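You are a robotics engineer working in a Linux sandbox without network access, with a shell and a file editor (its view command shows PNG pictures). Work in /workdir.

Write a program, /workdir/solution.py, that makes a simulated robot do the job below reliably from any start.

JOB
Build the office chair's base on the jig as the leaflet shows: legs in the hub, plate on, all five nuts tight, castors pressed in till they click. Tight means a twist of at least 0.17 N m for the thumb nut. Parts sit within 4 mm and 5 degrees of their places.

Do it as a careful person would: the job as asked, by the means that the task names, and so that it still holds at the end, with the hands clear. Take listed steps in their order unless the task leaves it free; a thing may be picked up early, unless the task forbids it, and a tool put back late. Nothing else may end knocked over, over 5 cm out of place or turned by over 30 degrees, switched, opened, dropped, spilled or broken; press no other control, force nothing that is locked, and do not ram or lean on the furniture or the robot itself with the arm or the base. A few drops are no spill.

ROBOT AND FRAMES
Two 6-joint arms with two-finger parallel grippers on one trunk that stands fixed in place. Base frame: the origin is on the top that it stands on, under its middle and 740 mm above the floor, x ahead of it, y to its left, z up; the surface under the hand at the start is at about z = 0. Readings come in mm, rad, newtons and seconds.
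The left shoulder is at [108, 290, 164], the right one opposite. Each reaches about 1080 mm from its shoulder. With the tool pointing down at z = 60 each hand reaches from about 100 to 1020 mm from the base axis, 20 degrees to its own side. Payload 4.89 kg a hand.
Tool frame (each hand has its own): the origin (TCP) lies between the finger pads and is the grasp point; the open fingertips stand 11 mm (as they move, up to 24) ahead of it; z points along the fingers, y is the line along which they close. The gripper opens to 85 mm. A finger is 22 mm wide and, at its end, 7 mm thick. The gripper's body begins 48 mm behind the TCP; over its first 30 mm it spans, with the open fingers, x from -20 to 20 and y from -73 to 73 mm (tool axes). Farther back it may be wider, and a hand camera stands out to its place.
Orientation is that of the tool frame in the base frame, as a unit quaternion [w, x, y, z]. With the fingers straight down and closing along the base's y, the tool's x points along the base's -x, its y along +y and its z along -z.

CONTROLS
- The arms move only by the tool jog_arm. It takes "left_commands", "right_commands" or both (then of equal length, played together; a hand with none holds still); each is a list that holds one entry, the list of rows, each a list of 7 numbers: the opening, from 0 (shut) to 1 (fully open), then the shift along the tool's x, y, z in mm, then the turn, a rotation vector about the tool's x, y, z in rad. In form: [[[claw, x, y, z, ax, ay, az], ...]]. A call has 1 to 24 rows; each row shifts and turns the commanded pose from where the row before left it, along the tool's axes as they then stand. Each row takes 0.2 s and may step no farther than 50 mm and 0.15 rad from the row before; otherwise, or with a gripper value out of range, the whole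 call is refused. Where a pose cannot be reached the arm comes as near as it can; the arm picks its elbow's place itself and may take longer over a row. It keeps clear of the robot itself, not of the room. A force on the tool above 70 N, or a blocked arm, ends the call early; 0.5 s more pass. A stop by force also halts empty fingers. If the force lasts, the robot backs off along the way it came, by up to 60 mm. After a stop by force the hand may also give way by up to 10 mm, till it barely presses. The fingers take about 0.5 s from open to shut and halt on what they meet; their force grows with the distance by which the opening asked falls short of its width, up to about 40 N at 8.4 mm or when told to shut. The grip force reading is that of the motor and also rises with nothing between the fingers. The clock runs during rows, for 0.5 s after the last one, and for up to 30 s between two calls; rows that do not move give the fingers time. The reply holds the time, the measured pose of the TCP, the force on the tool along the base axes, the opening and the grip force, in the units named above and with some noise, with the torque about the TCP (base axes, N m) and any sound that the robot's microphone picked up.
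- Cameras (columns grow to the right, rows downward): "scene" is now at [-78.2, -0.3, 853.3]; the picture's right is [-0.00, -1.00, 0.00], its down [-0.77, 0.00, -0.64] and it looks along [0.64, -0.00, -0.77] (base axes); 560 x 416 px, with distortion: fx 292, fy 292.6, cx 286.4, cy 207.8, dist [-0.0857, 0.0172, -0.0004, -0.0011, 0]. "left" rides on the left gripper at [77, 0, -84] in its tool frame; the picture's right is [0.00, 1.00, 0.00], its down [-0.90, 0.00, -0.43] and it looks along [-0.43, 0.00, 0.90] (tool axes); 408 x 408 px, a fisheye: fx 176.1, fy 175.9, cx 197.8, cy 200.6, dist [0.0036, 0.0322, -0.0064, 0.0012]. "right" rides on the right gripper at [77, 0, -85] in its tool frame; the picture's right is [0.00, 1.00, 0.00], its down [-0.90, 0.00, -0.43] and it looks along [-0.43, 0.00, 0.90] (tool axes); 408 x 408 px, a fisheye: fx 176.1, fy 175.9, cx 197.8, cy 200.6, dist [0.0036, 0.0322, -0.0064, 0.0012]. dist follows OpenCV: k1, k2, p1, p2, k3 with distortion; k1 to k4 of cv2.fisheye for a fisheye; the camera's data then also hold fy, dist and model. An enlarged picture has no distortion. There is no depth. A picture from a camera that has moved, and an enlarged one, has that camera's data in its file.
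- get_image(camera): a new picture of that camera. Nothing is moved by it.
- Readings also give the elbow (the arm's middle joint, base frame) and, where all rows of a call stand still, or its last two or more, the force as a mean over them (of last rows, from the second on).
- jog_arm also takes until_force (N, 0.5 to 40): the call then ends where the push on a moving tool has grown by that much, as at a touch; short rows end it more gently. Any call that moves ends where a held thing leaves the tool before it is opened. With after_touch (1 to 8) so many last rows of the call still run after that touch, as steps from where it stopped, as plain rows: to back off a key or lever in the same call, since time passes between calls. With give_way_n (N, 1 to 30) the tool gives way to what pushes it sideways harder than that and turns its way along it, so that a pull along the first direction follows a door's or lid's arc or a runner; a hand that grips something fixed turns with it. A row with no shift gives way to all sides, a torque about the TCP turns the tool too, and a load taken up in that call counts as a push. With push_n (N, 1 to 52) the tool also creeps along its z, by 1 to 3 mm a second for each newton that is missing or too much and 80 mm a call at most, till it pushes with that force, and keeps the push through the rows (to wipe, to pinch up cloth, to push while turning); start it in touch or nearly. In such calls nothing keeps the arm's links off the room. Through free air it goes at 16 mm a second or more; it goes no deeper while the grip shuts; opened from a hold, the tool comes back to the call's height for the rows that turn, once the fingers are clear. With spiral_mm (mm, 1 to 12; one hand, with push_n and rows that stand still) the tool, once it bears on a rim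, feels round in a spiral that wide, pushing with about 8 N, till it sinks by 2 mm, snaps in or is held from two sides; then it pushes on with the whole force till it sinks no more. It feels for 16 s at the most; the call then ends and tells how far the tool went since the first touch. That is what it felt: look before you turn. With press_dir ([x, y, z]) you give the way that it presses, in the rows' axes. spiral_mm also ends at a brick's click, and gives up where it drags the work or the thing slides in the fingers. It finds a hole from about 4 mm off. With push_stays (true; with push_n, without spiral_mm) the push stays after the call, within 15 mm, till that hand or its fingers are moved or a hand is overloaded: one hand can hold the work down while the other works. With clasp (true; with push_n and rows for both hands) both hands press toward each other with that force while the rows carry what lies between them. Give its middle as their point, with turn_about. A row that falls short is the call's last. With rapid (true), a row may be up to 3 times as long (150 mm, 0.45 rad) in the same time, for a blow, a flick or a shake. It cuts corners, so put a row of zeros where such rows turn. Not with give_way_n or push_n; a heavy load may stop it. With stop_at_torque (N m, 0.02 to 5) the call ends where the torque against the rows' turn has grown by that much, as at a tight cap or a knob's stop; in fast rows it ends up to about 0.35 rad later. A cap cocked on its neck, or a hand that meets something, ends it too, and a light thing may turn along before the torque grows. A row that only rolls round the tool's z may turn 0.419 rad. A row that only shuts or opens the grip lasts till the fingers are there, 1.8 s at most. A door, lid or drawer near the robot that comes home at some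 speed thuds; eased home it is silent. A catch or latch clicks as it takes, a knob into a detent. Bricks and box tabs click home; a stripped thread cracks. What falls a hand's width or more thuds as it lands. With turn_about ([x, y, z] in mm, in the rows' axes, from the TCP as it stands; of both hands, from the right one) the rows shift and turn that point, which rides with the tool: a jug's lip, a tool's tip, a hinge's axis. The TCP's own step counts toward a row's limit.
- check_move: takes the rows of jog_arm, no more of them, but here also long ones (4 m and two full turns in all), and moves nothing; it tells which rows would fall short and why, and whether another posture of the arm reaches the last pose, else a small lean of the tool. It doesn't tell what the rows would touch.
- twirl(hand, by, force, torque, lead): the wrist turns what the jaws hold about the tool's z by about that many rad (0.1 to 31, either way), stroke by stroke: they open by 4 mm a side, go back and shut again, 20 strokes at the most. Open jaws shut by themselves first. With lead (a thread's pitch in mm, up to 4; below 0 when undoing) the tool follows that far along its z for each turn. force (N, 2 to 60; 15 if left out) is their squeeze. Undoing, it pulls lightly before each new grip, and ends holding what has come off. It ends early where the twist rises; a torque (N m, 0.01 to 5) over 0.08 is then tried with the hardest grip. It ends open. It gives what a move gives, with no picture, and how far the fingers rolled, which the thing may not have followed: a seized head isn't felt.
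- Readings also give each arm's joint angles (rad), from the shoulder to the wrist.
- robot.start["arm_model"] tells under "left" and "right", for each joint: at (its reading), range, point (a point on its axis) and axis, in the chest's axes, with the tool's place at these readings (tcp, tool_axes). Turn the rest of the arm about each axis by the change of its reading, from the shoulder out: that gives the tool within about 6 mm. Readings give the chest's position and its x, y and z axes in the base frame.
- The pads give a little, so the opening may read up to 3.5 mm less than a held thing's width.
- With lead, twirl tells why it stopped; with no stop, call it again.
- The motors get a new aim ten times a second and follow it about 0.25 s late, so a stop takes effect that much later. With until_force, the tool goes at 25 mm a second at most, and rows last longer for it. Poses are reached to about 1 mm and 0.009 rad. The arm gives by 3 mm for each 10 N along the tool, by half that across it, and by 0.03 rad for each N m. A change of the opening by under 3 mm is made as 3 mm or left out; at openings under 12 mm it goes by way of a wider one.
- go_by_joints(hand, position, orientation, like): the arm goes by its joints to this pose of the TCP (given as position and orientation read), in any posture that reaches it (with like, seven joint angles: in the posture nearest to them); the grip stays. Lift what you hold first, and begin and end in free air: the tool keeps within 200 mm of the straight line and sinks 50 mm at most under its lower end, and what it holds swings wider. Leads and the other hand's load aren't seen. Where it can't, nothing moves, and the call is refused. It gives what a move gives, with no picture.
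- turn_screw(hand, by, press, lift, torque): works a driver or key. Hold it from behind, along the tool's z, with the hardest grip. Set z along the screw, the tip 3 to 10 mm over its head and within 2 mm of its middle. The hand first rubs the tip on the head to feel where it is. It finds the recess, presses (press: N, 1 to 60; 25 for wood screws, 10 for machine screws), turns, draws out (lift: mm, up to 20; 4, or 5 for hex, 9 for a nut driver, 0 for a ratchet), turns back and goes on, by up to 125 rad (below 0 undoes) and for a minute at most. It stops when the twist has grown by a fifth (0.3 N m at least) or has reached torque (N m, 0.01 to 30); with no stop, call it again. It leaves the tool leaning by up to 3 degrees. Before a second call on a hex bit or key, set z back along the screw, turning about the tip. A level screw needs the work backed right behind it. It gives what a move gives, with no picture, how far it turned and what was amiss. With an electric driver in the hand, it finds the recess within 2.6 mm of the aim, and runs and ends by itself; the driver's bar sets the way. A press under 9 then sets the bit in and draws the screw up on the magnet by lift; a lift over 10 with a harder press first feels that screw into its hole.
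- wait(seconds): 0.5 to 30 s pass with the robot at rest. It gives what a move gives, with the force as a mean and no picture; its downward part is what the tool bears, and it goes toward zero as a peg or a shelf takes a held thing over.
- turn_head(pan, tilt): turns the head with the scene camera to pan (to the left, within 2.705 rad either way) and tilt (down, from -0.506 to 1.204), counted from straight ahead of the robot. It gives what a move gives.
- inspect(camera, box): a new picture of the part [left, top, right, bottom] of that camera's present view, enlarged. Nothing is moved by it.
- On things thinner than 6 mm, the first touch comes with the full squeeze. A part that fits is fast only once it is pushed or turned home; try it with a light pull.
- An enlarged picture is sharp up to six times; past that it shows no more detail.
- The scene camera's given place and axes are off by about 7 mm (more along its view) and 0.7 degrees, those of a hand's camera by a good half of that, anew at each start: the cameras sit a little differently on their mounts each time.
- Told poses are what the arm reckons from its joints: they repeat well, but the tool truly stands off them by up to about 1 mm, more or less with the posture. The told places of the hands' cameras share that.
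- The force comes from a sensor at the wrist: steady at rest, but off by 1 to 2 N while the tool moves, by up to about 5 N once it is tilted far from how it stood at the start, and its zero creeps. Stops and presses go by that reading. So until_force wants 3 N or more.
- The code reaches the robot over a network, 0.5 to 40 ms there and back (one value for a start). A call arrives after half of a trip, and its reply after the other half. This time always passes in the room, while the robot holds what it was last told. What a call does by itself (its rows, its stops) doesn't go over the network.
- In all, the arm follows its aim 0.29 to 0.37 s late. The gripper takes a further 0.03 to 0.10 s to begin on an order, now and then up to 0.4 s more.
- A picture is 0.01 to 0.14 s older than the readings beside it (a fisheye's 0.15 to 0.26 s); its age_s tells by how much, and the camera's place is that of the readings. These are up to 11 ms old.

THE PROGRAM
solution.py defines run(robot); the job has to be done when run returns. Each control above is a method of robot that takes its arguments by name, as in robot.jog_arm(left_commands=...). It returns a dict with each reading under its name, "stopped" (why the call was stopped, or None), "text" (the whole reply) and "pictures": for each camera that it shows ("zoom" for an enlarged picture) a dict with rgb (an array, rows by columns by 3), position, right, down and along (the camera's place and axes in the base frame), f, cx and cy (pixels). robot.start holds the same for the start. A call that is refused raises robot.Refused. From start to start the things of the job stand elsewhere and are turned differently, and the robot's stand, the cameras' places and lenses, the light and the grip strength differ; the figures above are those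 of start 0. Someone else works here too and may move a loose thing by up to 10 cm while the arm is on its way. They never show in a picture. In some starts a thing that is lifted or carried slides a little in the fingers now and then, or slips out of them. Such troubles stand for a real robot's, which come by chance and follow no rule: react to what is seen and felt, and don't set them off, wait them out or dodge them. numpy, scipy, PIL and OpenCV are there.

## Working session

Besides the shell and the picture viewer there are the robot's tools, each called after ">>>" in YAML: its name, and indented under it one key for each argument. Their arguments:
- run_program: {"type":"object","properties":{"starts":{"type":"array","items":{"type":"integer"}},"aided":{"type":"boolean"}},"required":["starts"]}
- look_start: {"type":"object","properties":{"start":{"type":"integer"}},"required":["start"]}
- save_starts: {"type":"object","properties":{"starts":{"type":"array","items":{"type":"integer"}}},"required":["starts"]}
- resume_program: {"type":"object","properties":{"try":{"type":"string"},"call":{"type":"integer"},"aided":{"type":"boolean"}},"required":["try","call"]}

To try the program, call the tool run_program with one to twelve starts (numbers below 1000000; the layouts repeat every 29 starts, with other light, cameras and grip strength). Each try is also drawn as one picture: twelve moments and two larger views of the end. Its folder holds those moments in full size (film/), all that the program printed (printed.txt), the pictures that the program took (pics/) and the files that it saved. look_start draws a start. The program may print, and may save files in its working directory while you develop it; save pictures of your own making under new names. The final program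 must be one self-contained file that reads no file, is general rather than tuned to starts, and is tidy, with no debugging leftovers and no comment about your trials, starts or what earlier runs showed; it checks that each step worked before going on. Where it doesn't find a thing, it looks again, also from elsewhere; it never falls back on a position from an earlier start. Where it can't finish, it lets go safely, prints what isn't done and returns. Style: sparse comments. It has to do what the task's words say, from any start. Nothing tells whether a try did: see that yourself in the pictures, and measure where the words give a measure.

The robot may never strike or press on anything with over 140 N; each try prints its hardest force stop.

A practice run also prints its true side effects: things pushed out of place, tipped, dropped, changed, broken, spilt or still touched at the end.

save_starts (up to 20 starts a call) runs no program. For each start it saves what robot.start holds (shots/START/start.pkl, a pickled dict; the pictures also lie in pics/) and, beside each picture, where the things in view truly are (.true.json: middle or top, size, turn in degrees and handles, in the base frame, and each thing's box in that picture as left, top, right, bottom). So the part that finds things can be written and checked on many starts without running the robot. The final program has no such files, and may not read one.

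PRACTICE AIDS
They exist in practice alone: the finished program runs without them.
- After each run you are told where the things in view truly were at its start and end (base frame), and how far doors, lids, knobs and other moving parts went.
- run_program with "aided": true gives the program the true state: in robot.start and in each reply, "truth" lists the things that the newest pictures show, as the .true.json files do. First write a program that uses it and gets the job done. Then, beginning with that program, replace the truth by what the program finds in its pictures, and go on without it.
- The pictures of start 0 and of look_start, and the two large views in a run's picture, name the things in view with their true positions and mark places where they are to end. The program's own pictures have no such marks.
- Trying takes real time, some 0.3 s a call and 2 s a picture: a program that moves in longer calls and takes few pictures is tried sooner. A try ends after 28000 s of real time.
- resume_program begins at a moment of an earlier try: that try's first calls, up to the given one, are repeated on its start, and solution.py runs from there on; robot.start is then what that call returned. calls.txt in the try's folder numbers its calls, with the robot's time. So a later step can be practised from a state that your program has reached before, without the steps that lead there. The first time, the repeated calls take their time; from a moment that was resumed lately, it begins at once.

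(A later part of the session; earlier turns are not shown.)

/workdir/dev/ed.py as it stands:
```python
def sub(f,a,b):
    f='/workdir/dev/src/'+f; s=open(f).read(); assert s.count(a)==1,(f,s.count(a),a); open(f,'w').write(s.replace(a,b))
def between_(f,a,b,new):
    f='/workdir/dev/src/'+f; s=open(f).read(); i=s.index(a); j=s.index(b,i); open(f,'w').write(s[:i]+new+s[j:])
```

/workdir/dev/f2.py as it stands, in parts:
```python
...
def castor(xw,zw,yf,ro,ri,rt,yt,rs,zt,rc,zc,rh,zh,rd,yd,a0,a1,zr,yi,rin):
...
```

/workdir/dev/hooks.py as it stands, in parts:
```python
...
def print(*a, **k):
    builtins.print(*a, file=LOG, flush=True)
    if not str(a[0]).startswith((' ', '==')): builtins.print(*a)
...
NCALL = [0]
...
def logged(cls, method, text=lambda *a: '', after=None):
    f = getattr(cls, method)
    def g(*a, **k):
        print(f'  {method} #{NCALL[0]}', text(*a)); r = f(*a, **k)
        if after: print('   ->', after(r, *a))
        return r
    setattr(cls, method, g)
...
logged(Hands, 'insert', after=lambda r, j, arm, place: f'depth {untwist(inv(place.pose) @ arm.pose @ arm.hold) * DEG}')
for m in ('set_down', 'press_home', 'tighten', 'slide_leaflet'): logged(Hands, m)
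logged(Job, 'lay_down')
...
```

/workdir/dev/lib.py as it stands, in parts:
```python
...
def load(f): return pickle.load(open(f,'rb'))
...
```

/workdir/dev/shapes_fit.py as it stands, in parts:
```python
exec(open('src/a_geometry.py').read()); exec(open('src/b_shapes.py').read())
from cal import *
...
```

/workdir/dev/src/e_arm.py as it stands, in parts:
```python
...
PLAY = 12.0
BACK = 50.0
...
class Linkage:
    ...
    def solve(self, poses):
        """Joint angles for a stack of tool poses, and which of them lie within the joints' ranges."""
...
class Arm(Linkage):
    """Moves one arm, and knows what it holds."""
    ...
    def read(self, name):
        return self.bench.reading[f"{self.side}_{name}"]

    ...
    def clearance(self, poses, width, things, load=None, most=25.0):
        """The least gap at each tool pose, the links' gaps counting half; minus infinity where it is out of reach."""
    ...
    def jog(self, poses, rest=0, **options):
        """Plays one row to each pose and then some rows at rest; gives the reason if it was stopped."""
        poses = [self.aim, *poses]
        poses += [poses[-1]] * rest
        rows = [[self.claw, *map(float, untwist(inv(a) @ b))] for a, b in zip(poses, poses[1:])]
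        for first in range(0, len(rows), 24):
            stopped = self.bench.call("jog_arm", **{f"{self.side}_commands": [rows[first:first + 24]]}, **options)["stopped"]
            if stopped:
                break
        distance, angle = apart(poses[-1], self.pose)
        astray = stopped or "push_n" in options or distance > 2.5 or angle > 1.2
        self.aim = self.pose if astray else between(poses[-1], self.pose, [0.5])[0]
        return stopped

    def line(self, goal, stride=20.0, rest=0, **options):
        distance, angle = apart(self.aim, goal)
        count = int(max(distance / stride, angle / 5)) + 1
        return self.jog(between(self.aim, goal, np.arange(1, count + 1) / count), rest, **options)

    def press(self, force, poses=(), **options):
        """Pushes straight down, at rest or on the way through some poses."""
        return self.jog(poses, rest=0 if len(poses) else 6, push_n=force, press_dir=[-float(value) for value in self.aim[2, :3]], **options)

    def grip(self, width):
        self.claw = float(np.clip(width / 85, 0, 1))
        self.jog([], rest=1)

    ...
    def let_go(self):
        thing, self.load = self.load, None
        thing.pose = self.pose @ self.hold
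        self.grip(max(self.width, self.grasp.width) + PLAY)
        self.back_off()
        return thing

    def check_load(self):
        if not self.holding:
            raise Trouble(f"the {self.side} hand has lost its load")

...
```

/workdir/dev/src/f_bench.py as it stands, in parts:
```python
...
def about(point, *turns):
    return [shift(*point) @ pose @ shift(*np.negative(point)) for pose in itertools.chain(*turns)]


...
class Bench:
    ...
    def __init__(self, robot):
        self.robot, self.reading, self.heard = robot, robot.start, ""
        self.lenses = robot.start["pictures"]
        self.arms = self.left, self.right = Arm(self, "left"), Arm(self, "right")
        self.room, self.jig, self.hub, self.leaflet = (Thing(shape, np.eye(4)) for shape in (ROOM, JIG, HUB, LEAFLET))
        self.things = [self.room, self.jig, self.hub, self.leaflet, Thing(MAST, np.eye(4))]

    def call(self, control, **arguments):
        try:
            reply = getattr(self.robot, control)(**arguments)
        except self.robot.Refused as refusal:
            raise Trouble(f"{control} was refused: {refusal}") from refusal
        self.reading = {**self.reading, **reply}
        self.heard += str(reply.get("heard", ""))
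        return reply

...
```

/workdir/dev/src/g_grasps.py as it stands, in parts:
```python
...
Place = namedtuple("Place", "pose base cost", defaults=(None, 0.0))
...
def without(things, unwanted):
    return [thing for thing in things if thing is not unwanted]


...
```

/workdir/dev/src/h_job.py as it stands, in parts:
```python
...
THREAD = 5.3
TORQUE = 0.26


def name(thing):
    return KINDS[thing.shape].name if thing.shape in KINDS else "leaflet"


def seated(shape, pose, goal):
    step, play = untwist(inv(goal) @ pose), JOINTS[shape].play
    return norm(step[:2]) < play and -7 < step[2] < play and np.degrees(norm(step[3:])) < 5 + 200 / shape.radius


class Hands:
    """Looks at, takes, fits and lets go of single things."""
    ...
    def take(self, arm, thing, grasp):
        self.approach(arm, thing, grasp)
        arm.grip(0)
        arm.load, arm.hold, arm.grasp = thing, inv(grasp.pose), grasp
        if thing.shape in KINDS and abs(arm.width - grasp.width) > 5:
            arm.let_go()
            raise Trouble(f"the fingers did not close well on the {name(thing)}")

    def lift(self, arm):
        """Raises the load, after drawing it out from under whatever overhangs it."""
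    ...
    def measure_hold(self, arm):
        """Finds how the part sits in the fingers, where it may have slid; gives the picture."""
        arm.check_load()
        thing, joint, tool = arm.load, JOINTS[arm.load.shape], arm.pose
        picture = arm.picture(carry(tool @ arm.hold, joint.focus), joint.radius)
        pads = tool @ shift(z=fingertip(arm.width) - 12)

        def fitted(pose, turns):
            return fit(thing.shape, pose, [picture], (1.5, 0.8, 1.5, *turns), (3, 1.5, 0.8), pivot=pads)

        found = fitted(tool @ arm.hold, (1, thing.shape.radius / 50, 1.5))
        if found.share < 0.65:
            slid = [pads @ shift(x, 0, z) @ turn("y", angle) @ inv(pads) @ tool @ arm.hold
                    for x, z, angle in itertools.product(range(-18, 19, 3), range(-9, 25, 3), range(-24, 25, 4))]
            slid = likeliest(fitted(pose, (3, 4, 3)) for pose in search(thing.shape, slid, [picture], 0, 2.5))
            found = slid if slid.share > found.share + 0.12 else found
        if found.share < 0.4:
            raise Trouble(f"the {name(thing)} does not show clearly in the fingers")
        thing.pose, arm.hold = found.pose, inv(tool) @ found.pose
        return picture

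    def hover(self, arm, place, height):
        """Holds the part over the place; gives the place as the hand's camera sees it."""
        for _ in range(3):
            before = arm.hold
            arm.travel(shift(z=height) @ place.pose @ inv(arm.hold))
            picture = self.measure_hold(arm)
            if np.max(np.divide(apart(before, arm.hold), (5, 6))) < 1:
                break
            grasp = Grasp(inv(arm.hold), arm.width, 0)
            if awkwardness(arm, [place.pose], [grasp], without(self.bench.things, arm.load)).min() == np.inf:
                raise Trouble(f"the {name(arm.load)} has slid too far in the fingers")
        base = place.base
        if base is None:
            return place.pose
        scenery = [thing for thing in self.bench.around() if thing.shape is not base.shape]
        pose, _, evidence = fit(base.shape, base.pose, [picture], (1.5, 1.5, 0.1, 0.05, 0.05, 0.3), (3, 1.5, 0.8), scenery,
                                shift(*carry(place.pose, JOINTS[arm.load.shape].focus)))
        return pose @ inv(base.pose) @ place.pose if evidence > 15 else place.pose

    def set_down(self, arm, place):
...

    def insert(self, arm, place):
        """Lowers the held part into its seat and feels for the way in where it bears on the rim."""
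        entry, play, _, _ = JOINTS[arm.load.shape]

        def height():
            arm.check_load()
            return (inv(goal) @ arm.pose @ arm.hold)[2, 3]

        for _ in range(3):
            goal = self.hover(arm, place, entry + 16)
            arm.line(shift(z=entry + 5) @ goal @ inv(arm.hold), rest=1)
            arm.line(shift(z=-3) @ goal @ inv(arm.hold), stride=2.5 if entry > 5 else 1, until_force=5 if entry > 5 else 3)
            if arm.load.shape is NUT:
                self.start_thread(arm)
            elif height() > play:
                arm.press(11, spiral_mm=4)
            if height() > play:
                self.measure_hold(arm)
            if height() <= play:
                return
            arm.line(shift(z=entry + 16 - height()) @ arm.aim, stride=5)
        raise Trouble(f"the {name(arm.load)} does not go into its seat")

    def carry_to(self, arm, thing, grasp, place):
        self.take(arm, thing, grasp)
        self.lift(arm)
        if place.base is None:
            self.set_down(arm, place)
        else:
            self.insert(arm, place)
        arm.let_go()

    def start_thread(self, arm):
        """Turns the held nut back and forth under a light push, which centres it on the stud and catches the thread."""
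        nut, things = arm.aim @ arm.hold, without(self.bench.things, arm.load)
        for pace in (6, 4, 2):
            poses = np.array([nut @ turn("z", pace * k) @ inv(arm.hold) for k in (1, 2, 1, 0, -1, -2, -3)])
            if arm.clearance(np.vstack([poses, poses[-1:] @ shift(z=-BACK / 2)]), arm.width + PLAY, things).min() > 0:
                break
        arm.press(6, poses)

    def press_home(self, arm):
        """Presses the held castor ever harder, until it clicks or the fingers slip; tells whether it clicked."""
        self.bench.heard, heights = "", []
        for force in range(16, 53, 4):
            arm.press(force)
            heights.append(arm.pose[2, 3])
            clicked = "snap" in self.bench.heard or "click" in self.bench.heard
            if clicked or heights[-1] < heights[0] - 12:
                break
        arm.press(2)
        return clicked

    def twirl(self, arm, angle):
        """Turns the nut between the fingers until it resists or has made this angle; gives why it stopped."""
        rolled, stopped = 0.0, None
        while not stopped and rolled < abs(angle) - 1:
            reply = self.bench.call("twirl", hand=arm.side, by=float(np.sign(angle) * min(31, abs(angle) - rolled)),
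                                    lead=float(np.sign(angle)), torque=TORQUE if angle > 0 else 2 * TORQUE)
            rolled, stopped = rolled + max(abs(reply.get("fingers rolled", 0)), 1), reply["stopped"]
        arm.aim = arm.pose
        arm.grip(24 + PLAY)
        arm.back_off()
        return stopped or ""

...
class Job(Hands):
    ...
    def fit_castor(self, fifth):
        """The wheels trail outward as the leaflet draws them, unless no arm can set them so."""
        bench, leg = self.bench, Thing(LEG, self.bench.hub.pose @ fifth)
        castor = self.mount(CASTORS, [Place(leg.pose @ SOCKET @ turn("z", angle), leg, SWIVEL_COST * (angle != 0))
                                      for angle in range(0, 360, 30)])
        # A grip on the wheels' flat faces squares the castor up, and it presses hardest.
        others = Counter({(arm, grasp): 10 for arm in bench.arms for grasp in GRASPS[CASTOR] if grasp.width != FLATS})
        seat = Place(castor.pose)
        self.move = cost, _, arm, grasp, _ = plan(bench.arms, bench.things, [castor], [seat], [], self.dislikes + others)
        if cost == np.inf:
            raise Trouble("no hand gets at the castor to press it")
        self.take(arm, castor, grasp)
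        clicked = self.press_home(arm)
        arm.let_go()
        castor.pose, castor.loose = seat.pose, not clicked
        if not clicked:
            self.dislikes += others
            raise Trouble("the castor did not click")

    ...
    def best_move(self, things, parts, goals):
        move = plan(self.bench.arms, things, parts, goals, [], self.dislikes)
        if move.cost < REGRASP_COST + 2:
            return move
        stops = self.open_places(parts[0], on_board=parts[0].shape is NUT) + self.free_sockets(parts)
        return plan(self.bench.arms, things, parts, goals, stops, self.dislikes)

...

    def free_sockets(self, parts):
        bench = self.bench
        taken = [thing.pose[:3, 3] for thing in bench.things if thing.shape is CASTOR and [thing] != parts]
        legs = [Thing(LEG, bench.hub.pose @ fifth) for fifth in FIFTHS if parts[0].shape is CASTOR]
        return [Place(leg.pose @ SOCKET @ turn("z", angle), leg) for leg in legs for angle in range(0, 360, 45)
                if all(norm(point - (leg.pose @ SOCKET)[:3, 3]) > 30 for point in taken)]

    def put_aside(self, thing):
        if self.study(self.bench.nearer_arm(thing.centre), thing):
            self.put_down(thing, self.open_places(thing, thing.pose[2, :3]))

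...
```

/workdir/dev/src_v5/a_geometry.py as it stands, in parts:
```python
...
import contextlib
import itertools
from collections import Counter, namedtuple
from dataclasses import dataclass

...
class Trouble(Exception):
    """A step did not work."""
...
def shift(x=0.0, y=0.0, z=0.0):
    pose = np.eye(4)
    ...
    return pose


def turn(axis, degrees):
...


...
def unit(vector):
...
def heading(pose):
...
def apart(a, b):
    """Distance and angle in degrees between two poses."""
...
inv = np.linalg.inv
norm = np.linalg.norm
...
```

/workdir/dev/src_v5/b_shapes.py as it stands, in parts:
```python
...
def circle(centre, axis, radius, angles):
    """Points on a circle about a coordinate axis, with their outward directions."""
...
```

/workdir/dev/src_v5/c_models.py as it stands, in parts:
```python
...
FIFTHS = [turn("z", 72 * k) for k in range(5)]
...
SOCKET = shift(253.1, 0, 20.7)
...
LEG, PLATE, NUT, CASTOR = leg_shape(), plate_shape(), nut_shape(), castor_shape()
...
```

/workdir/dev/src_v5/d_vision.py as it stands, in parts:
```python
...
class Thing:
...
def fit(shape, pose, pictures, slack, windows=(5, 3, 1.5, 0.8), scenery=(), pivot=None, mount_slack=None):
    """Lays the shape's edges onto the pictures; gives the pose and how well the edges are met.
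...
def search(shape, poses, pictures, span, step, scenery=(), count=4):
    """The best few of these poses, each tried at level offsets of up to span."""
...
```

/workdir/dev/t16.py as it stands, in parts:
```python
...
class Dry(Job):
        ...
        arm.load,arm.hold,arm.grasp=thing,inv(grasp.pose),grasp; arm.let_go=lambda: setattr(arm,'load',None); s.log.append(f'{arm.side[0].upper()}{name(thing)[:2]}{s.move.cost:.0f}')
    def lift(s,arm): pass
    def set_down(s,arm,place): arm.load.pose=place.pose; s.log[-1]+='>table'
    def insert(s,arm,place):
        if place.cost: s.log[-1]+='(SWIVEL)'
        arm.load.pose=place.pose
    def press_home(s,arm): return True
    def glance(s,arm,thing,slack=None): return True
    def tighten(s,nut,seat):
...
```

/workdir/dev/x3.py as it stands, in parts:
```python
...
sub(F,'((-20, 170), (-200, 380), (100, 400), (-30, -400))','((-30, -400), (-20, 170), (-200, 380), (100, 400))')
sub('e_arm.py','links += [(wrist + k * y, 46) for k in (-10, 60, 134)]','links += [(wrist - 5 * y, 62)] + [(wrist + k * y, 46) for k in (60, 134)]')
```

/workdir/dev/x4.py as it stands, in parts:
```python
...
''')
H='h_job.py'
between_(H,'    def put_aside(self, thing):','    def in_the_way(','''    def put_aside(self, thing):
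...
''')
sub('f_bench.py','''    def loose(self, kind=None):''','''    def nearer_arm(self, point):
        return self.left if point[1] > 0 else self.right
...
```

```bash
cd /workdir/dev; cat > x5.py <<'E'
from ed import *
H='h_job.py'
between_(H,'    def carry_to(','    def twirl(','''    def carry_to(self, arm, thing, grasp, place):
        self.take(arm, thing, grasp)
        if not (thing.shape is CASTOR and self.swivel(arm, place)):
            self.lift(arm)
            if place.base is None:
                self.set_down(arm, place)
            else:
                self.insert(arm, place)
        arm.let_go()

    def swivel(self, arm, place):
        """Turns the held castor to the place, if it stands in that socket already and the hand has room."""
        pose, things = arm.aim @ arm.hold, without(self.bench.things, arm.load)
        angle = heading(inv(pose) @ place.pose)
        for whole in (angle, angle - 360 * np.sign(angle)) * bool(seated(CASTOR, pose @ turn("z", angle), place.pose)):
            turns = about(pose[:3, 3], (turn("z", part) for part in np.linspace(0, whole, int(abs(whole) / 7) + 2)))
            poses = np.array(turns) @ arm.aim
            if abs(np.diff(arm.solve(poses)[0], axis=0)).max() < 0.4 and arm.clearance(poses, arm.width, things).min() > 1:
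                arm.jog(poses[1:], rest=1, give_way_n=4)
                return True
        return False

    def holds_fast(self, arm):
        """Tries the held part with a light pull."""
        slack = arm.aim
        before = arm.weigh()
        arm.line(shift(z=3) @ slack, stride=1)
        fast = arm.weigh() < before - 3.5
        if fast:
            arm.line(slack, rest=1)
        return fast

    def start_thread(self, arm):
        """Turns the held nut back and forth under a light push, here and round about, until the thread has caught."""
        things, first = without(self.bench.things, arm.load), arm.aim
        asides = np.vstack([np.zeros(3), *(circle((0, 0, 0), "z", radius, np.arange(0, 360, step))[0] for radius, step in SEARCH)])
        for aside in asides:
            if aside.any():
                arm.line(shift(*aside) @ shift(z=3) @ first, rest=1)
                arm.line(shift(*aside) @ shift(z=-2) @ first, stride=1, until_force=3)
            nut = arm.aim @ arm.hold
            for pace in (6, 4, 2):
                poses = np.array([nut @ turn("z", pace * k) @ inv(arm.hold) for k in (1, 2, 1, 0, -1, -2, -3)])
                if arm.clearance(np.vstack([poses, poses[-1:] @ shift(z=-BACK / 2)]), arm.width + PLAY, things).min() > 0:
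                    break
            arm.press(6, poses)
            arm.check_load()
            if self.holds_fast(arm):
                return True
        return False

    def press_home(self, arm):
        """Presses the held castor ever harder, until it has clicked or the fingers slip; tells whether it is fast."""
        bench, top = self.bench, arm.pose[2, 3]
        for force in range(16, 53, 4):
            arm.press(force)
            if bench.clicked or arm.pose[2, 3] < top - 15:
                break
        arm.press(2)
        return bench.clicked or self.holds_fast(arm)

''')
sub(H,'''            if arm.load.shape is NUT:
                self.start_thread(arm)
            elif height() > play:
                arm.press(11, spiral_mm=4)
            if height() > play:
                self.measure_hold(arm)
            if height() <= play:
                return
''','''            if arm.load.shape is NUT:
                if self.start_thread(arm):
                    return
            else:
                if height() > play:
                    arm.press(10, spiral_mm=4)
                if height() > play:
                    self.measure_hold(arm)
                if height() <= play:
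                    return
''')
sub(H,'TORQUE = 0.26\n','TORQUE = 0.26\nSEARCH = ((1.8, 60), (3.3, 36))\n')
sub(H,'''        castor.pose, castor.loose = seat.pose, not clicked
''','''        castor.pose, castor.loose, bench.clicked = seat.pose, not clicked, False
''')
sub(H,'+ self.free_sockets(parts)','+ self.free_sockets(parts, goals[0])')
between_(H,'    def free_sockets(','    def put_aside(','''    def free_sockets(self, parts, goal):
        """Sockets in which a castor can be taken anew; in the goal's own it has only to be swivelled."""
        bench = self.bench
        taken = [thing.pose[:3, 3] for thing in bench.things if thing.shape is CASTOR and [thing] != parts]
        legs = [Thing(LEG, bench.hub.pose @ fifth) for fifth in FIFTHS if parts[0].shape is CASTOR]
        return [Place(leg.pose @ SOCKET @ turn("z", angle), leg, -4.0 if apart(leg.pose @ SOCKET, goal.pose)[0] < 30 else 4.0)
                for leg in legs for angle in range(0, 360, 30) if all(norm(point - (leg.pose @ SOCKET)[:3, 3]) > 30 for point in taken)]

''')
sub('f_bench.py','self.robot, self.reading, self.heard = robot, robot.start, ""','self.robot, self.reading, self.clicked = robot, robot.start, False')
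sub('f_bench.py','''        self.heard += str(reply.get("heard", ""))
''','''        for sound in re.findall("snap|click|pop", str(reply.get("heard"))):
            self.clicked = sound != "pop"
''')
sub('e_arm.py','''    def grip(self, width):''','''    def weigh(self):
        """The upward force on the tool at rest."""
        self.jog([], rest=3)
        return self.read("ft_force")[2]

    def grip(self, width):''')
sub('e_arm.py','astray = stopped or "push_n" in options or','astray = stopped or {"push_n", "give_way_n"} & set(options) or')
sub('a_geometry.py','import itertools\n','import itertools\nimport re\n')
E
python3 x5.py; head -20 src/a_geometry.py; grep -n "heard" src/*.py; cat >> hooks.py <<'E'
logged(Hands, 'swivel', after=lambda r, j, arm, place: f'{r} F {arm.read("ft_force")} T {arm.read("ft_torque")}')
logged(Job, 'roll_over')
_weigh = Arm.weigh
def weigh(self):
    r = _weigh(self); print(f'    weigh #{NCALL[0]} p={self.read("position")} F={self.read("ft_force")}'); return r
Arm.weigh = weigh
E
cat > e30.py <<'E'
_hover = Hands.hover
RNG = np.random.default_rng(1)
def hover(self, arm, place, height):
    g = _hover(self, arm, place, height)
    if arm.load.shape is NUT:
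        off = 2.6 * unit(np.r_[RNG.normal(size=2), 0]); print('    OFFSET', off); g = shift(*off) @ g
    return g
Hands.hover = hover
E
python3 - <<'E'
s=open('/workdir/dev/t16.py').read()
s=s.replace("    def lift(s,arm): pass\n","""    def lift(s,arm): pass
    def swivel(s,arm,place):
        arm.aim=arm.load.pose@inv(arm.hold); arm.jog=lambda *a,**k: None; arm.bench.reading[arm.side+'_gripper_width']=arm.grasp.width
        r=Job.swivel(s,arm,place)
        if r: arm.load.pose=place.pose; s.log[-1]+='~'
        return r
""").replace("if place.cost: s.log[-1]+='(SWIVEL)'","if place.cost: s.log[-1]+={-4:'>own',4:'>OTHER',40:'(SWIVEL)'}[place.cost]")
open('/workdir/dev/t16.py','w').write(s)
E
(python3 t16.py 0 1 2 3 4 5 6 7 8 > /tmp/d1.txt 2>&1 &); python3 t16.py 9 10 11 12 13 14 15 16 17 > /tmp/d2.txt 2>&1; sleep 20; cat /tmp/d1.txt /tmp/d2.txt | awk -F'|' '{printf "%s", substr($1,1,3); for(i=12;i<=NF;i++) printf "|%s",$i; print ""}'
```

```text
"""Builds the office chair's base on the jig: legs, clamp plate, thumb nuts, castors.

Lengths are in mm and poses are 4 x 4 matrices in the robot's base frame. Parts are found by fitting
edge models to the pictures, and every grasp and path is checked against a model of the bench.
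"""
import contextlib
import itertools
import re
from collections import Counter, namedtuple
from dataclasses import dataclass

import cv2
import numpy as np
from scipy.optimize import least_squares
from scipy.spatial import ConvexHull
from scipy.spatial.transform import Rotation


class Trouble(Exception):
    """A step did not work."""
src/f_bench.py:67:        for sound in re.findall("snap|click|pop", str(reply.get("heard"))):
{'l
0 [| Rca12>own Rca8~ Rca15 | Lca7 Rca0 | Lca10>table Lca-2>own Lca0~ Lca0 | Lca9>table Lca-2>own Lca0~ Lca0 | LEAF0,0[l1] Lca4>own Lca0~ Lca0 | 68s
1 [| Lca6 Lca16 | Lca-2>own Rca0~ Rca0 | Lca-2>own Lca0~ Lca0 | Lca4>own Rca1~ Rca1 | Lca-1>own Rca0~ Rca0 | LEAF0,0[r5] 37s
2 [| Lca6 Lca1 | Lca-2>own Rca0~ Rca0 | Lca6 Lca0 | Lca2>own Lca0~ Lca0 | Lca4>own Lca1~ Lca1 | 31s
3 [| Rca12 Rca18 | Lca-2>own Rca0~ Rca0 | Lca-1>own Lca0~ Lca0 | Lca3>own Lca0~ Lca0 | Lca5 Lca1 | 31s
4 [| Lca13 Lca28 | Lca0>own Rca0~ Rca0 | Lca10>table Lca-2>own Lca0~ Lca0 | Lca7>table Lca-2>own Lca0~ Lca0 | Lca8>table Lca-2>own Rca0~ Rca0 | 50s
5 [| Lca9 Lca18 | Lca-0>own Rca0~ Rca0 | Lca3>own Lca0~ Lca0 | Lca-2>own Rca1~ Rca1 | Lca5 Rca0 | 35s
6 [| LEAF0,-80[l1] Lca10 Lca19 | Lca1>own Rca1~ Rca0 | Lca6 Lca0 | Lca-2>own Lca1~ Lca0 | Lca5 Rca0 | LEAF0,0[l1] 52s
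7 [| LEAF0,-120[l1] Lca10 Lca19 | Lca0>own Rca0~ Rca0 | Lca4 Lca0 | Lca9>table Lca-2>own Lca1~ Lca0 | Lca10>table Lca4 Rca0 | LEAF0,0[l1] 52s
8 [| Lca9 Lca18 | Lca-0>own Rca0~ Rca0 | Lca-2>own Lca0~ Lca0 | Lca4>own Rca1~ Rca1 | Lca7>table Lca-2>own Rca0~ Rca0 | 29s
{'l
9 [| LEAF0,-200[r2] Lca2>own Lca3~ Lca1 | Lca-2>own Rca0~ Rca0 | Lca7 Lca0 | Lca-0>own Lca0~ Lca0 | Lca3>own Lca1~ Rca0 | LEAF0,0[r2] 84s
10 | Rca3 Rca2 | Lca1 Rca0 | Lca0>own Lca0~ Lca0 | Lca2>own Lca0~ Lca0 | Lca4>own Lca1~ Lca1 | 28s
11 | Rca11>own Rca9~ Rca18 | Lca-2>own Rca0~ Rca0 | Lca-1>own Lca0~ Lca0 | Lca1>own Lca1~ Lca0 | Lca8>table Lca4 Lca1 | 45s
12 | Lca10 Rca3 | Lca8>table Rca-1>own Rca0~ Rca0 | Lca-2>own Lca0~ Lca0 | Lca-2>own Rca0~ Rca0 | Lca5>own Rca0 | 40s
13 | Lca11 Lca23 | Rca-1>own Rca0~ Rca0 | Lca0>own Lca0~ Lca0 | Lca0>own Rca0~ Rca0 | Lca7>own Lca1~ Rca0 | LEAF0,0[r3] 45s
14 | LEAF0,-40[l2] Lca4 Lca14 | Lca-2>own Rca0~ Rca0 | Lca4 Lca0 | Lca-2>own Lca1~ Lca0 | Lca4>own Lca1~ Lca1 | LEAF0,0[l2] 30s
15 | Lca4 Lca3 | Lca-2>own Rca0~ Rca0 | Lca6 Lca0 | Lca2>own Lca0~ Lca0 | Lca2>own Lca1~ Rca0 | 28s
16 | Lca15 Rca29 | Lca-2>own Rca0~ Rca0 | Lca-2>own Lca0~ Lca0 | Lca0>own Rca1~ Lca0 | Lca13>table Lca4 Rca0 | 33s
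17 | Lca10 Lca21 | Lca8 Rca0 | Lca3>own Lca1~ Lca0 | Lca-0>own Lca0~ Lca0 | Lca7>table Lca-2>own Lca1~ Rca0 | 36s
```

```bash
cd /workdir/dev; python3 - <<'E'
from ed import *
sub('h_job.py','-4.0 if apart(leg.pose @ SOCKET, goal.pose)[0] < 30 else 4.0','-2.0 if apart(leg.pose @ SOCKET, goal.pose)[0] < 30 else 2.0')
E
sed -i "s/{-4:'>own',4:'>OTHER'/{-2:'>own',2:'>OTHER'/" t16.py; python3 build.py dev e30.py ../runs/029_start14/cp_thumbnut1.pkl; grep "== thumb nut 1" ../runs/029_start14/log.txt; cat build.py | head -30
```

```text
1857 lines
== thumb nut 1 call 207 t=418.9 real 584 missing [0, 0, 0, 0]
import glob,sys,base64,zlib
src=''.join(open(f).read() for f in sorted(glob.glob('/workdir/dev/src/[a-z]_*.py')))
args=sys.argv[1:]
if args and args[0]!='final':
    src+=open('/workdir/dev/hooks.py').read()
    cp=[a for a in args if a.endswith('.pkl')]
    src+='\nSTATE = %r\n'%(base64.b64encode(zlib.compress(open(cp[0],'rb').read())) if cp else None)
    for a in args:
        if a.endswith('.py'): src+=open(a).read()
compile(src,'s','exec'); open('/workdir/solution.py','w').write(src); print(len(src.split('\n')),'lines')
```

>>> resume_program:
  try: "029_start14"
  call: 207
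  aided: true

```text
start 14: the program ran to its end; ended at 1806 s after 635 calls; force stops 0; side effects: none; picture: runs/030_start14/film.png
truly, at the start (base frame, mm): base leg middle [790.0, -356.0, 17.0], turned 90.0 degrees; base leg middle [710.0, -356.0, 17.0], turned 90.0 degrees; base leg middle [630.0, -356.0, 17.0], turned 90.0 degrees; base leg middle [550.0, -356.0, 17.0], turned 90.0 degrees; base leg middle [470.0, -356.0, 17.0], turned 90.0 degrees; clamp plate middle [786.0, 571.0, 9.0], turned -134.0 degrees; twin-wheel castor middle [595.0, 479.0, 24.0], turned 46.0 degrees; thumb nut middle [646.0, 311.0, 11.0], turned -66.0 degrees; twin-wheel castor middle [792.0, 439.0, 24.0], turned 47.0 degrees; thumb nut middle [738.0, 323.0, 11.0], turned 158.0 degrees; twin-wheel castor middle [516.0, 287.0, 24.0], turned -60.0 degrees; thumb nut middle [492.0, 516.0, 11.0], turned 84.0 degrees; twin-wheel castor middle [608.0, 590.0, 24.0], turned 10.0 degrees; thumb nut middle [395.0, 515.0, 11.0], turned 91.0 degrees; twin-wheel castor middle [337.0, 387.0, 24.0], turned 142.0 degrees; thumb nut middle [436.0, 435.0, 11.0], turned 24.0 degrees
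truly, at the end (base frame, mm): base leg middle [540.0, -46.0, 51.0], turned -144.0 degrees; base leg middle [711.0, 192.0, 51.0], turned 73.0 degrees; base leg middle [713.0, -102.0, 51.0], turned -72.0 degrees; base leg middle [540.0, 136.0, 51.0], turned 144.0 degrees; base leg middle [819.0, 45.0, 51.0], turned 0.0 degrees; clamp plate middle [665.0, 45.0, 71.0], turned 162.0 degrees; twin-wheel castor middle [595.0, 479.0, 24.0], turned 46.0 degrees; thumb nut middle [515.0, -161.0, 11.0], turned -122.0 degrees; twin-wheel castor middle [792.0, 439.0, 24.0], turned 47.0 degrees; thumb nut middle [586.0, 72.0, 72.0], turned 45.0 degrees; twin-wheel castor middle [516.0, 287.0, 24.0], turned -60.0 degrees; thumb nut middle [750.0, 90.0, 23.0], turned 157.0 degrees; twin-wheel castor middle [608.0, 590.0, 24.0], turned 10.0 degrees; thumb nut middle [711.0, 79.0, 76.0], turned 173.0 degrees; twin-wheel castor middle [337.0, 387.0, 24.0], turned 142.0 degrees; thumb nut middle [579.0, 33.0, 23.0], turned 146.0 degrees
thumb nut 1: the thumb nut does not lie in its seat
thumb nut 1: the thumb nut does not lie in its seat
thumb nut 2: the thumb nut does not lie in its seat
thumb nut 2: the thumb nut does not lie in its seat
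thumb nut 2: the thumb nut is no longer where it was
thumb nut 2: the thumb nut does not lie in its seat
thumb nut 2: the thumb nut is no longer where it was
thumb nut 2: there is no way to take a thumb nut to its seat
thumb nut 2: the thumb nut does not lie in its seat
thumb nut 2: the thumb nut does not lie in its seat
thumb nut 2: the right arm was stopped: stopped in row 6 (right hand): the held thing left the tool; the commanded pose is now the measured one
thumb nut 2: there is no way to take a thumb nut to its seat
thumb nut 2: there is no way to take a thumb nut to its seat
thumb nut 2: there is no way to take a thumb nut to its seat
Not done: thumb nut 2, thumb nut 3, thumb nut 4, thumb nut 5, castor 1, castor 2, castor 3, castor 4, castor 5
```

```bash
cd /workdir/dev; grep -v "recognise\|study\|look_at\|glance" ../runs/030_start14/log.txt | sed "s/jog_arm //; s/\['stopped in row \([0-9]*\) (.* hand): TOUCH'\]/T\1/" | cut -c1-150 | head -70
```

```text
== thumb nut 1 call 207 t=418.9 real 285 missing [0, 0, 0, 0]
  take #213 left thumb nut at [645.6 310.7  10.8] cost 0.0 w 24 g [ 0.  -0.  31.7] ypr [-22.5   0.  180. ] to seat [710.9  78.4  70.3] ypr [51.1  0.  
   -> width 24.5
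  insert #218 
    fitted nut [221] [-1.3 -1.8  0.6 -0.1  0.2  0.6] 0.49 -2 | est-true [-0.7 -1.4 -0.2] yaw 143.0 tilt 1
    fitted nut [221] [2.1 0.7 2.7 3.3 4.4 2.4] 0.60 -5 | est-true [-0.3 -0.6  2.6] yaw 143.0 tilt 1
    fitted nut [221] [ 3.   1.   4.4 -1.9 -1.3 -1.2] 0.51 -11 | est-true [-4.4 -2.9 -5.4] yaw 143.0 tilt 1
    fitted nut [221] [ 1.  -0.3  1.1  1.5  4.4 -0.3] 0.51 -1 | est-true [-2.6 -2.3 -2.6] yaw 143.0 tilt 1
    fitted nut [221] [ 3.   1.9  3.4  0.7 -2.2  0. ] 0.30 -17 | est-true [ -9.1  -4.6 -12.4] yaw 143.0 tilt 1
    hover plate [221] [-0.7 -0.3  0.  -0.   0.  -0.4] 0.45 -1 | est-true [-1.1 -0.7 -0.5] yaw 162.0 tilt 0
    OFFSET [1.  2.4 0. ]
    #223 t=451.2 {'until_force': 3} p=[713.2, 82.6, 102.1] F=[-0.5, 1.0, 0.2] w=22.9 g=37.2 T9
    #224 t=453.2 {'push_n': 6} p=[713.9, 82.2, 101.7] F=[0.8, -1.1, 4.8] w=22.9 g=36.5 []
    weigh #225 p=[714.1, 82.1, 101.7] F=[-1.8, 0.8, 5.3]
    weigh #227 p=[714.2, 82.7, 101.7] F=[-0.4, -0.9, 2.0]
    #229 t=460.7 {'until_force': 3} p=[714.7, 82.9, 102.1] F=[-0.2, 0.3, -0.1] w=22.9 g=36.1 T5
    #230 t=462.7 {'push_n': 6} p=[716.1, 81.2, 101.9] F=[0.0, -1.1, 4.9] w=22.9 g=36.9 []
    weigh #231 p=[715.9, 81.4, 101.9] F=[0.1, -1.0, 5.6]
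    weigh #233 p=[715.3, 81.8, 102.0] F=[-0.7, -0.5, 1.7]
   -> depth [  3.3  -1.3   0.5   0.2   0.1 -18.4]
thumb nut 1: the thumb nut does not lie in its seat
  take #250 left thumb nut at [492.2 515.3  10.1] cost 0.2 w 24 g [-0.  -0.  31.7] ypr [ 67.5   0.  180. ] to seat [710.9  78.4  70.3] ypr [111.1   0.
   -> width 24.5
  insert #256 
    fitted nut [260] [ 0.1 -0.6 -0.2 -0.1 -0.   0. ] 0.78 13 | est-true [ 0.2 -0.7 -1.3] yaw -92.0 tilt 3
    hover plate [260] [ 0.8 -0.2  0.1 -0.  -0.  -0.4] 0.91 24 | est-true [ 0.4 -0.6 -0.4] yaw 162.0 tilt 0
    OFFSET [ 0.6 -2.5  0. ]
    #262 t=516.7 {'until_force': 3} p=[712.8, 76.1, 102.6] F=[-1.0, -0.2, 0.3] w=24.5 g=36.6 T10
    #263 t=518.8 {'push_n': 6} p=[712.6, 75.2, 102.5] F=[-4.3, -1.7, 5.9] w=24.5 g=37.0 []
    weigh #264 p=[712.9, 75.5, 102.5] F=[-3.0, -1.1, 5.9]
    weigh #266 p=[713.1, 75.5, 102.5] F=[-1.3, 0.4, 2.3]
   -> depth [ -3.9  -0.3   0.3  -0.2   0.2 -18.4]
thumb nut 1: the thumb nut does not lie in its seat
  take #284 left thumb nut at [394.5 515.   10.9] cost 0.1 w 24 g [-0.  -0.  31.7] ypr [-157.5    0.  -180. ] to seat [710.9  78.4  70.3] ypr [36.1  0
   -> width 24.5
  insert #289 
    fitted nut [293] [ 1.3  1.3 -1.9  0.3  0.3  0.1] 0.93 15 | est-true [ 0.4  0.3 -1.8] yaw 14.0 tilt 3
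    hover plate [293] [ 0.2  0.7  0.  -0.  -0.  -0.1] 0.84 20 | est-true [-0.2  0.3 -0.5] yaw 162.0 tilt 0
    OFFSET [2.3 1.1 0. ]
    #295 t=571.4 {'until_force': 3} p=[711.2, 78.4, 102.6] F=[-1.1, -0.6, -1.0] w=24.5 g=36.8 T9
    #296 t=573.4 {'push_n': 6} p=[710.8, 78.3, 102.1] F=[-3.7, -3.1, 6.0] w=24.5 g=36.4 []
    weigh #297 p=[710.7, 78.3, 102.1] F=[-3.8, -3.3, 5.9]
    weigh #299 p=[710.7, 78.2, 102.1] F=[-1.7, -4.4, 0.1]
   -> depth [  1.6  -0.3  -1.9   0.2   0.3 -18.1]
  tighten #303 
    #308 t=650.8 twirl {'hand': 'left', 'by': 31.0, 'lead': 1.0, 'torque': 0.26} p=[711.0, 78.6, 98.3] F=[-0.3, 0.5, -0.9] w=36.0 g=0.1 ['fingers roll
    #309 t=717.4 twirl {'hand': 'left', 'by': 29.63584539600077, 'lead': 1.0, 'torque': 0.26} p=[711.3, 78.5, 97.7] F=[-0.9, 0.3, -0.2] w=36.3 g=0.2 [
    tighten nut [313] [-0.4 -0.4 -2.4 -0.1 -0.2  2.4] 0.63 4 | est-true [-0.5 -1.5  2.2] yaw 173.0 tilt 0
    tighten nut [313] [-0.3 -0.2 -2.1 -0.  -0.1 -1.3] 0.48 -1 | est-true [-0.4 -1.3  2.6] yaw 173.0 tilt 0
    tighten nut [313] [-0.2 -0.3 -2.9 -0.  -0.  -0.1] 0.51 -0 | est-true [-0.2 -1.4  1.8] yaw 173.0 tilt 0
    tighten nut [313] [-0.2 -0.1 -2.3 -0.2 -0.2 -4.1] 0.95 23 | est-true [-0.3 -1.2 -0.1] yaw 173.0 tilt 0
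    tighten nut [313] [-0.1 -0.1 -2.1  0.1  0.2 -3.5] 0.60 6 | est-true [-0.2 -1.2  0.1] yaw 173.0 tilt 0
    tighten nut [313] [-0.3 -0.1 -2.1 -0.3  0.1 10.6] 0.92 19 | est-true [-0.3 -1.2  0.1] yaw 173.0 tilt 0
    tighten nut [313] [-0.2 -0.1  0.1 -0.1 -0.3 -3.9] 0.95 24 | est-true [-0.3 -1.1 -0.2] yaw 173.0 tilt 0
    tighten nut [313] [-0.2 -0.   0.1 -0.2 -0.1 -6.2] 0.56 4 | est-true [-0.3 -1.1 -0.2] yaw 173.0 tilt 0
    tighten nut [313] [-0.2 -0.1  0.2 -0.3  0.1 10.4] 0.93 22 | est-true [-0.3 -1.1 -0.1] yaw 173.0 tilt 0
== thumb nut 2 call 313 t=724.9 real 542 missing [0, 0, 1, 0]
  take #319 left thumb nut at [435.5 434.4  10.7] cost 0.1 w 24 g [-0.  -0.  31.7] ypr [-112.5    0.  -180. ] to seat [607.3  44.5  70.3] ypr [-104.9 
   -> width 24.5
  insert #324 
    fitted nut [326] [ 1.2 -1.9 -1.6 -0.1 -0.5 -0.2] 0.87 14 | est-true [ 0.7 -1.7 -1.4] yaw 8.0 tilt 2
    hover plate [326] [ 0.6 -0.7  0.1 -0.  -0.   0.2] 0.58 8 | est-true [ 0.2 -1.1 -0.4] yaw 162.0 tilt 0
    OFFSET [-1.8  1.9  0. ]
    #328 t=752.3 {'until_force': 3} p=[604.1, 48.5, 103.4] F=[-0.7, 0.7, 0.4] w=24.5 g=37.0 T11
    #329 t=754.4 {'push_n': 6} p=[605.9, 48.3, 103.4] F=[1.3, 0.8, 5.3] w=24.5 g=36.5 []
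    weigh #330 p=[605.9, 48.3, 103.4] F=[1.1, 0.7, 5.5]
    weigh #332 p=[604.3, 49.1, 103.2] F=[-0.4, 0.2, 0.0]
   -> depth [ -1.   -0.2   0.2   0.1   0.1 -17.9]
thumb nut 2: the thumb nut does not lie in its seat
  take #356 left thumb nut at [738.4 321.9  10.2] cost 0.7 w 24 g [-0.  -0.  31.7] ypr [ -90.    0. -180.] to seat [607.3  44.5  70.3] ypr [-119.9    
```

```bash
cd /workdir/dev; python3 - <<'E'
from ed import *
H='h_job.py'
between_(H,'    def holds_fast(','    def start_thread(','''    def holds_fast(self, arm, free):
        """Tries the part that the hand presses on with a light pull; free is what the hand weighed before."""
        arm.line(shift(z=PULL) @ arm.aim, stride=1.5)
        fast = arm.weigh() < free - 2.5
        if fast:
            arm.line(shift(z=-PULL / 2) @ arm.aim, rest=1)
        return fast

''')
sub(H,'''            if aside.any():
                arm.line(shift(*aside) @ shift(z=3) @ first, rest=1)
                arm.line(shift(*aside) @ shift(z=-2) @ first, stride=1, until_force=3)
''','''            arm.line(shift(*aside) @ shift(z=6) @ first)
            free = arm.weigh()
            arm.line(shift(z=-10) @ arm.aim, stride=1, until_force=3)
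''')
sub(H,'''    def start_thread(self, arm):''','''    def start_thread(self, arm, goal):''')
sub(H,'things, first = without(self.bench.things, arm.load), arm.aim','things = without(self.bench.things, arm.load)')
sub(H,'shift(*aside) @ shift(z=6) @ first','shift(*aside) @ shift(z=6) @ goal @ inv(arm.hold)')
sub(H,'if self.holds_fast(arm):','if self.holds_fast(arm, free):')
sub(H,'bench, top = self.bench, arm.pose[2, 3]','bench, top, free = self.bench, arm.pose[2, 3], arm.weigh()')
sub(H,'bench.clicked or self.holds_fast(arm)','bench.clicked or self.holds_fast(arm, free)')
sub(H,'SEARCH = ','PULL = 8.0\nSEARCH = ')
between_(H,'''        for _ in range(3):
            goal = self.hover(arm, place, entry + 16)''','    def carry_to(','''        for _ in range(3):
            goal = self.hover(arm, place, entry + 16)
            arm.line(shift(z=entry + 5) @ goal @ inv(arm.hold), rest=1)
            arm.line(shift(z=-3) @ goal @ inv(arm.hold), stride=2.5, until_force=5)
            if height() > play:
                arm.press(10, spiral_mm=4)
            if height() > play:
                self.measure_hold(arm)
            if height() <= play:
                return
            arm.line(shift(z=entry + 16 - height()) @ arm.aim, stride=5)
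        raise Trouble(f"the {name(arm.load)} does not go into its seat")

''')
sub(H,'''                self.set_down(arm, place)
            else:''','''                self.set_down(arm, place)
            elif thing.shape is NUT:
                self.start_thread(arm, place)
            else:''')
sub(H,'''    def start_thread(self, arm, goal):''','''    def start_thread(self, arm, place):''')
sub(H,'''        things = without(self.bench.things, arm.load)
        asides =''','''        things, goal = without(self.bench.things, arm.load), self.hover(arm, place, 18)
        asides =''')
sub(H,'''                return True
        return False

    def press_home''','''                return
        arm.line(shift(z=18) @ arm.aim)
        raise Trouble("the thumb nut does not catch the thread")

    def press_home''')
E
sed -i "s/^for m in ('set_down', /for m in ('start_thread', 'set_down', /" hooks.py
cat >> e30.py <<'E'
STOP = 'thumb nut 4'
E
sed -n '/def start_thread/,/def press_home/p' src/h_job.py; python3 build.py dev e30.py ../runs/029_start14/cp_thumbnut1.pkl
```

```text
    def start_thread(self, arm, place):
        """Turns the held nut back and forth under a light push, here and round about, until the thread has caught."""
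        things, goal = without(self.bench.things, arm.load), self.hover(arm, place, 18)
        asides = np.vstack([np.zeros(3), *(circle((0, 0, 0), "z", radius, np.arange(0, 360, step))[0] for radius, step in SEARCH)])
        for aside in asides:
            arm.line(shift(*aside) @ shift(z=6) @ goal @ inv(arm.hold))
            free = arm.weigh()
            arm.line(shift(z=-10) @ arm.aim, stride=1, until_force=3)
            nut = arm.aim @ arm.hold
            for pace in (6, 4, 2):
                poses = np.array([nut @ turn("z", pace * k) @ inv(arm.hold) for k in (1, 2, 1, 0, -1, -2, -3)])
                if arm.clearance(np.vstack([poses, poses[-1:] @ shift(z=-BACK / 2)]), arm.width + PLAY, things).min() > 0:
                    break
            arm.press(6, poses)
            arm.check_load()
            if self.holds_fast(arm, free):
                return
        arm.line(shift(z=18) @ arm.aim)
        raise Trouble("the thumb nut does not catch the thread")

    def press_home(self, arm):
1856 lines
```

>>> resume_program:
  try: "029_start14"
  call: 207
  aided: true

```text
start 14: the program ran to its end; ended at 1028 s after 119 calls; force stops 0; side effects: none; picture: runs/031_start14/film.png
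truly, at the start (base frame, mm): base leg middle [790.0, -356.0, 17.0], turned 90.0 degrees; base leg middle [710.0, -356.0, 17.0], turned 90.0 degrees; base leg middle [630.0, -356.0, 17.0], turned 90.0 degrees; base leg middle [550.0, -356.0, 17.0], turned 90.0 degrees; base leg middle [470.0, -356.0, 17.0], turned 90.0 degrees; clamp plate middle [786.0, 571.0, 9.0], turned -134.0 degrees; twin-wheel castor middle [595.0, 479.0, 24.0], turned 46.0 degrees; thumb nut middle [646.0, 311.0, 11.0], turned -66.0 degrees; twin-wheel castor middle [792.0, 439.0, 24.0], turned 47.0 degrees; thumb nut middle [738.0, 323.0, 11.0], turned 158.0 degrees; twin-wheel castor middle [516.0, 287.0, 24.0], turned -60.0 degrees; thumb nut middle [492.0, 516.0, 11.0], turned 84.0 degrees; twin-wheel castor middle [608.0, 590.0, 24.0], turned 10.0 degrees; thumb nut middle [395.0, 515.0, 11.0], turned 91.0 degrees; twin-wheel castor middle [337.0, 387.0, 24.0], turned 142.0 degrees; thumb nut middle [436.0, 435.0, 11.0], turned 24.0 degrees
truly, at the end (base frame, mm): base leg middle [540.0, -46.0, 51.0], turned -144.0 degrees; base leg middle [712.0, 191.0, 51.0], turned 72.0 degrees; base leg middle [713.0, -102.0, 51.0], turned -72.0 degrees; base leg middle [540.0, 136.0, 51.0], turned 144.0 degrees; base leg middle [819.0, 45.0, 51.0], turned 0.0 degrees; clamp plate middle [665.0, 45.0, 71.0], turned 162.0 degrees; twin-wheel castor middle [595.0, 479.0, 24.0], turned 46.0 degrees; thumb nut middle [711.0, 79.0, 76.0], turned 42.0 degrees; twin-wheel castor middle [792.0, 439.0, 24.0], turned 47.0 degrees; thumb nut middle [739.0, 323.0, 11.0], turned 149.0 degrees; twin-wheel castor middle [516.0, 287.0, 24.0], turned -60.0 degrees; thumb nut middle [608.0, 45.0, 76.0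], turned 55.0 degrees; twin-wheel castor middle [608.0, 590.0, 24.0], turned 10.0 degrees; thumb nut middle [729.0, 347.0, 11.0], turned 23.0 degrees; twin-wheel castor middle [337.0, 387.0, 24.0], turned 142.0 degrees; thumb nut middle [711.0, 11.0, 76.0], turned 23.0 degrees
thumb nut 3: the left arm was stopped: stopped in row 21 (left hand): the held thing left the tool; the commanded pose is now the measured one
Not done: thumb nut 4, thumb nut 5, castor 1, castor 2, castor 3, castor 4, castor 5
```

```bash
cd /workdir/dev; cat > nutlog.py <<'E'
import re,sys
for l in open(sys.argv[1]):
    m=re.search(r"p=\[(.*?)\] F=\[(.*?)\]",l)
    if 'weigh' in l: print('w',m.group(1).replace(',',''),'F',m.group(2).split(', ')[2],end=' | ')
    elif "'push_n': 6" in l: print('PUSH',m.group(1).replace(',',''),'F',m.group(2).replace(',',''),end=' | ')
    elif "until_force': 3" in l: print('\n    touch',m.group(1).replace(',',''),end=' | ')
    elif re.search('OFFSET|^[a-z=]|hover|  take|tighten #',l) or 'fitted' in l and float(l.split(']')[2].split()[0])>.62: print('\n'+l[:125].rstrip(),end='')
E
python3 nutlog.py ../runs/031_start14/log.txt | head -90
```

```text
== thumb nut 1 call 207 t=418.9 real 0 missing [0, 0, 0, 0]
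  take #213 left thumb nut at [645.5 310.9  10.7] cost 0.1 w 24 g [ 0.  -0.  31.7] ypr [112.5   0.  180. ] to seat [710.9  78
    fitted nut [221] [ 1.7 -0.8 -1.5  0.2 -0.5  0.2] 0.87 15 | est-true [ 1.4 -0.8 -1.2] yaw -136.0 tilt 2
    hover plate [221] [ 0.9 -0.4  0.1 -0.  -0.  -0.4] 0.89 23 | est-true [ 0.5 -0.8 -0.4] yaw 162.0 tilt 0
    OFFSET [1.  2.4 0. ]w 711.1 81.2 109.8 F -0.5 | 
    touch 710.6 78.6 102.8 | PUSH 710.9 78.8 102.4 F -4.7 -7.2 5.4 | w 710.8 78.8 102.5 F -10.4 | 
  tighten #231
== thumb nut 2 call 240 t=599.7 real 124 missing [0, 0, 0, 0]
  take #245 left thumb nut at [491.9 516.   10.4] cost 0.2 w 24 g [ 0.  -0.  31.7] ypr [-22.5   0.  180. ] to seat [607.3  44
    fitted nut [255] [ 0.2 -0.7 -0.7 -0.3  0.3 -0.4] 0.78 12 | est-true [ 0.7 -1.3 -0.4] yaw -113.0 tilt 3
    hover plate [255] [ 0.4 -0.2  0.1 -0.  -0.   0.3] 0.49 2 | est-true [ 0.  -0.6 -0.4] yaw 162.0 tilt 0
    OFFSET [ 0.6 -2.5  0. ]w 607.9 42.8 108.4 F -0.5 | 
    touch 608.5 45.0 102.7 | PUSH 609.4 43.9 102.4 F 2.0 4.7 5.2 | w 609.5 43.9 102.5 F -12.3 | 
  tighten #265
== thumb nut 3 call 276 t=799.3 real 273 missing [0, 0, 0, 0]
  take #282 left thumb nut at [394.4 515.   10.8] cost 0.1 w 24 g [ 0.  -0.  31.7] ypr [-22.5   0.  180. ] to seat [711.   11
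thumb nut 3: the left arm was stopped: stopped in row 21 (left hand): the held thing left the tool; the commanded pose is now
  take #296 left thumb nut at [434.9 434.5  10.6] cost 0.1 w 24 g [ 0.  -0.  31.7] ypr [ 157.5    0.  -180. ] to seat [711.
    fitted nut [304] [ 1.1 -2.7 -1.3 -0.4  0.1  0.1] 0.92 16 | est-true [ 0.5 -1.7 -0.8] yaw -148.0 tilt 2
    hover plate [304] [ 0.3 -1.   0.1 -0.  -0.  -0.3] 0.84 21 | est-true [-0.1 -1.3 -0.4] yaw 162.0 tilt 0
    OFFSET [2.3 1.1 0. ]w 712.2 13.2 109.2 F -0.6 | 
    touch 710.3 12.5 103.5 | PUSH 710.7 12.3 103.1 F -8.4 -2.2 5.4 | w 710.7 12.3 103.2 F -9.3 | 
  tighten #314
== thumb nut 4 call 325 t=1024.0 real 439 missing [0, 0, 0, 0]
== tidying up call 325 t=1024.0 real 439 missing [0, 0, 0, 0]
```

```bash
cd /workdir/dev; python3 - <<'E'
from ed import *
H='h_job.py'
sub(H,'PULL = 8.0','PULL = 7.0')
sub(H,'''        def fitted(pose, turns):
            return fit(thing.shape, pose, [picture], (1.5, 0.8, 1.5, *turns), (3, 1.5, 0.8), pivot=pads)

        found = fitted(tool @ arm.hold, (1, thing.shape.radius / 50, 1.5))
''','''        def fitted(pose, slack):
            return fit(thing.shape, pose, [picture], (1.5, 0.8, *slack), (3, 1.5, 0.8), pivot=pads)

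        found = fitted(tool @ arm.hold, (0.5, 1, 0.3, 5) if thing.shape is NUT else (1.5, 1, thing.shape.radius / 50, 1.5))
''')
sub(H,'fitted(pose, (3, 4, 3))','fitted(pose, (1.5, 3, 4, 3))')
E
sed -i 's/off = 2.6/off = 4.5/; /^STOP/d' e30.py; python3 build.py dev e30.py ../runs/029_start14/cp_thumbnut1.pkl
```

```text
1855 lines
```

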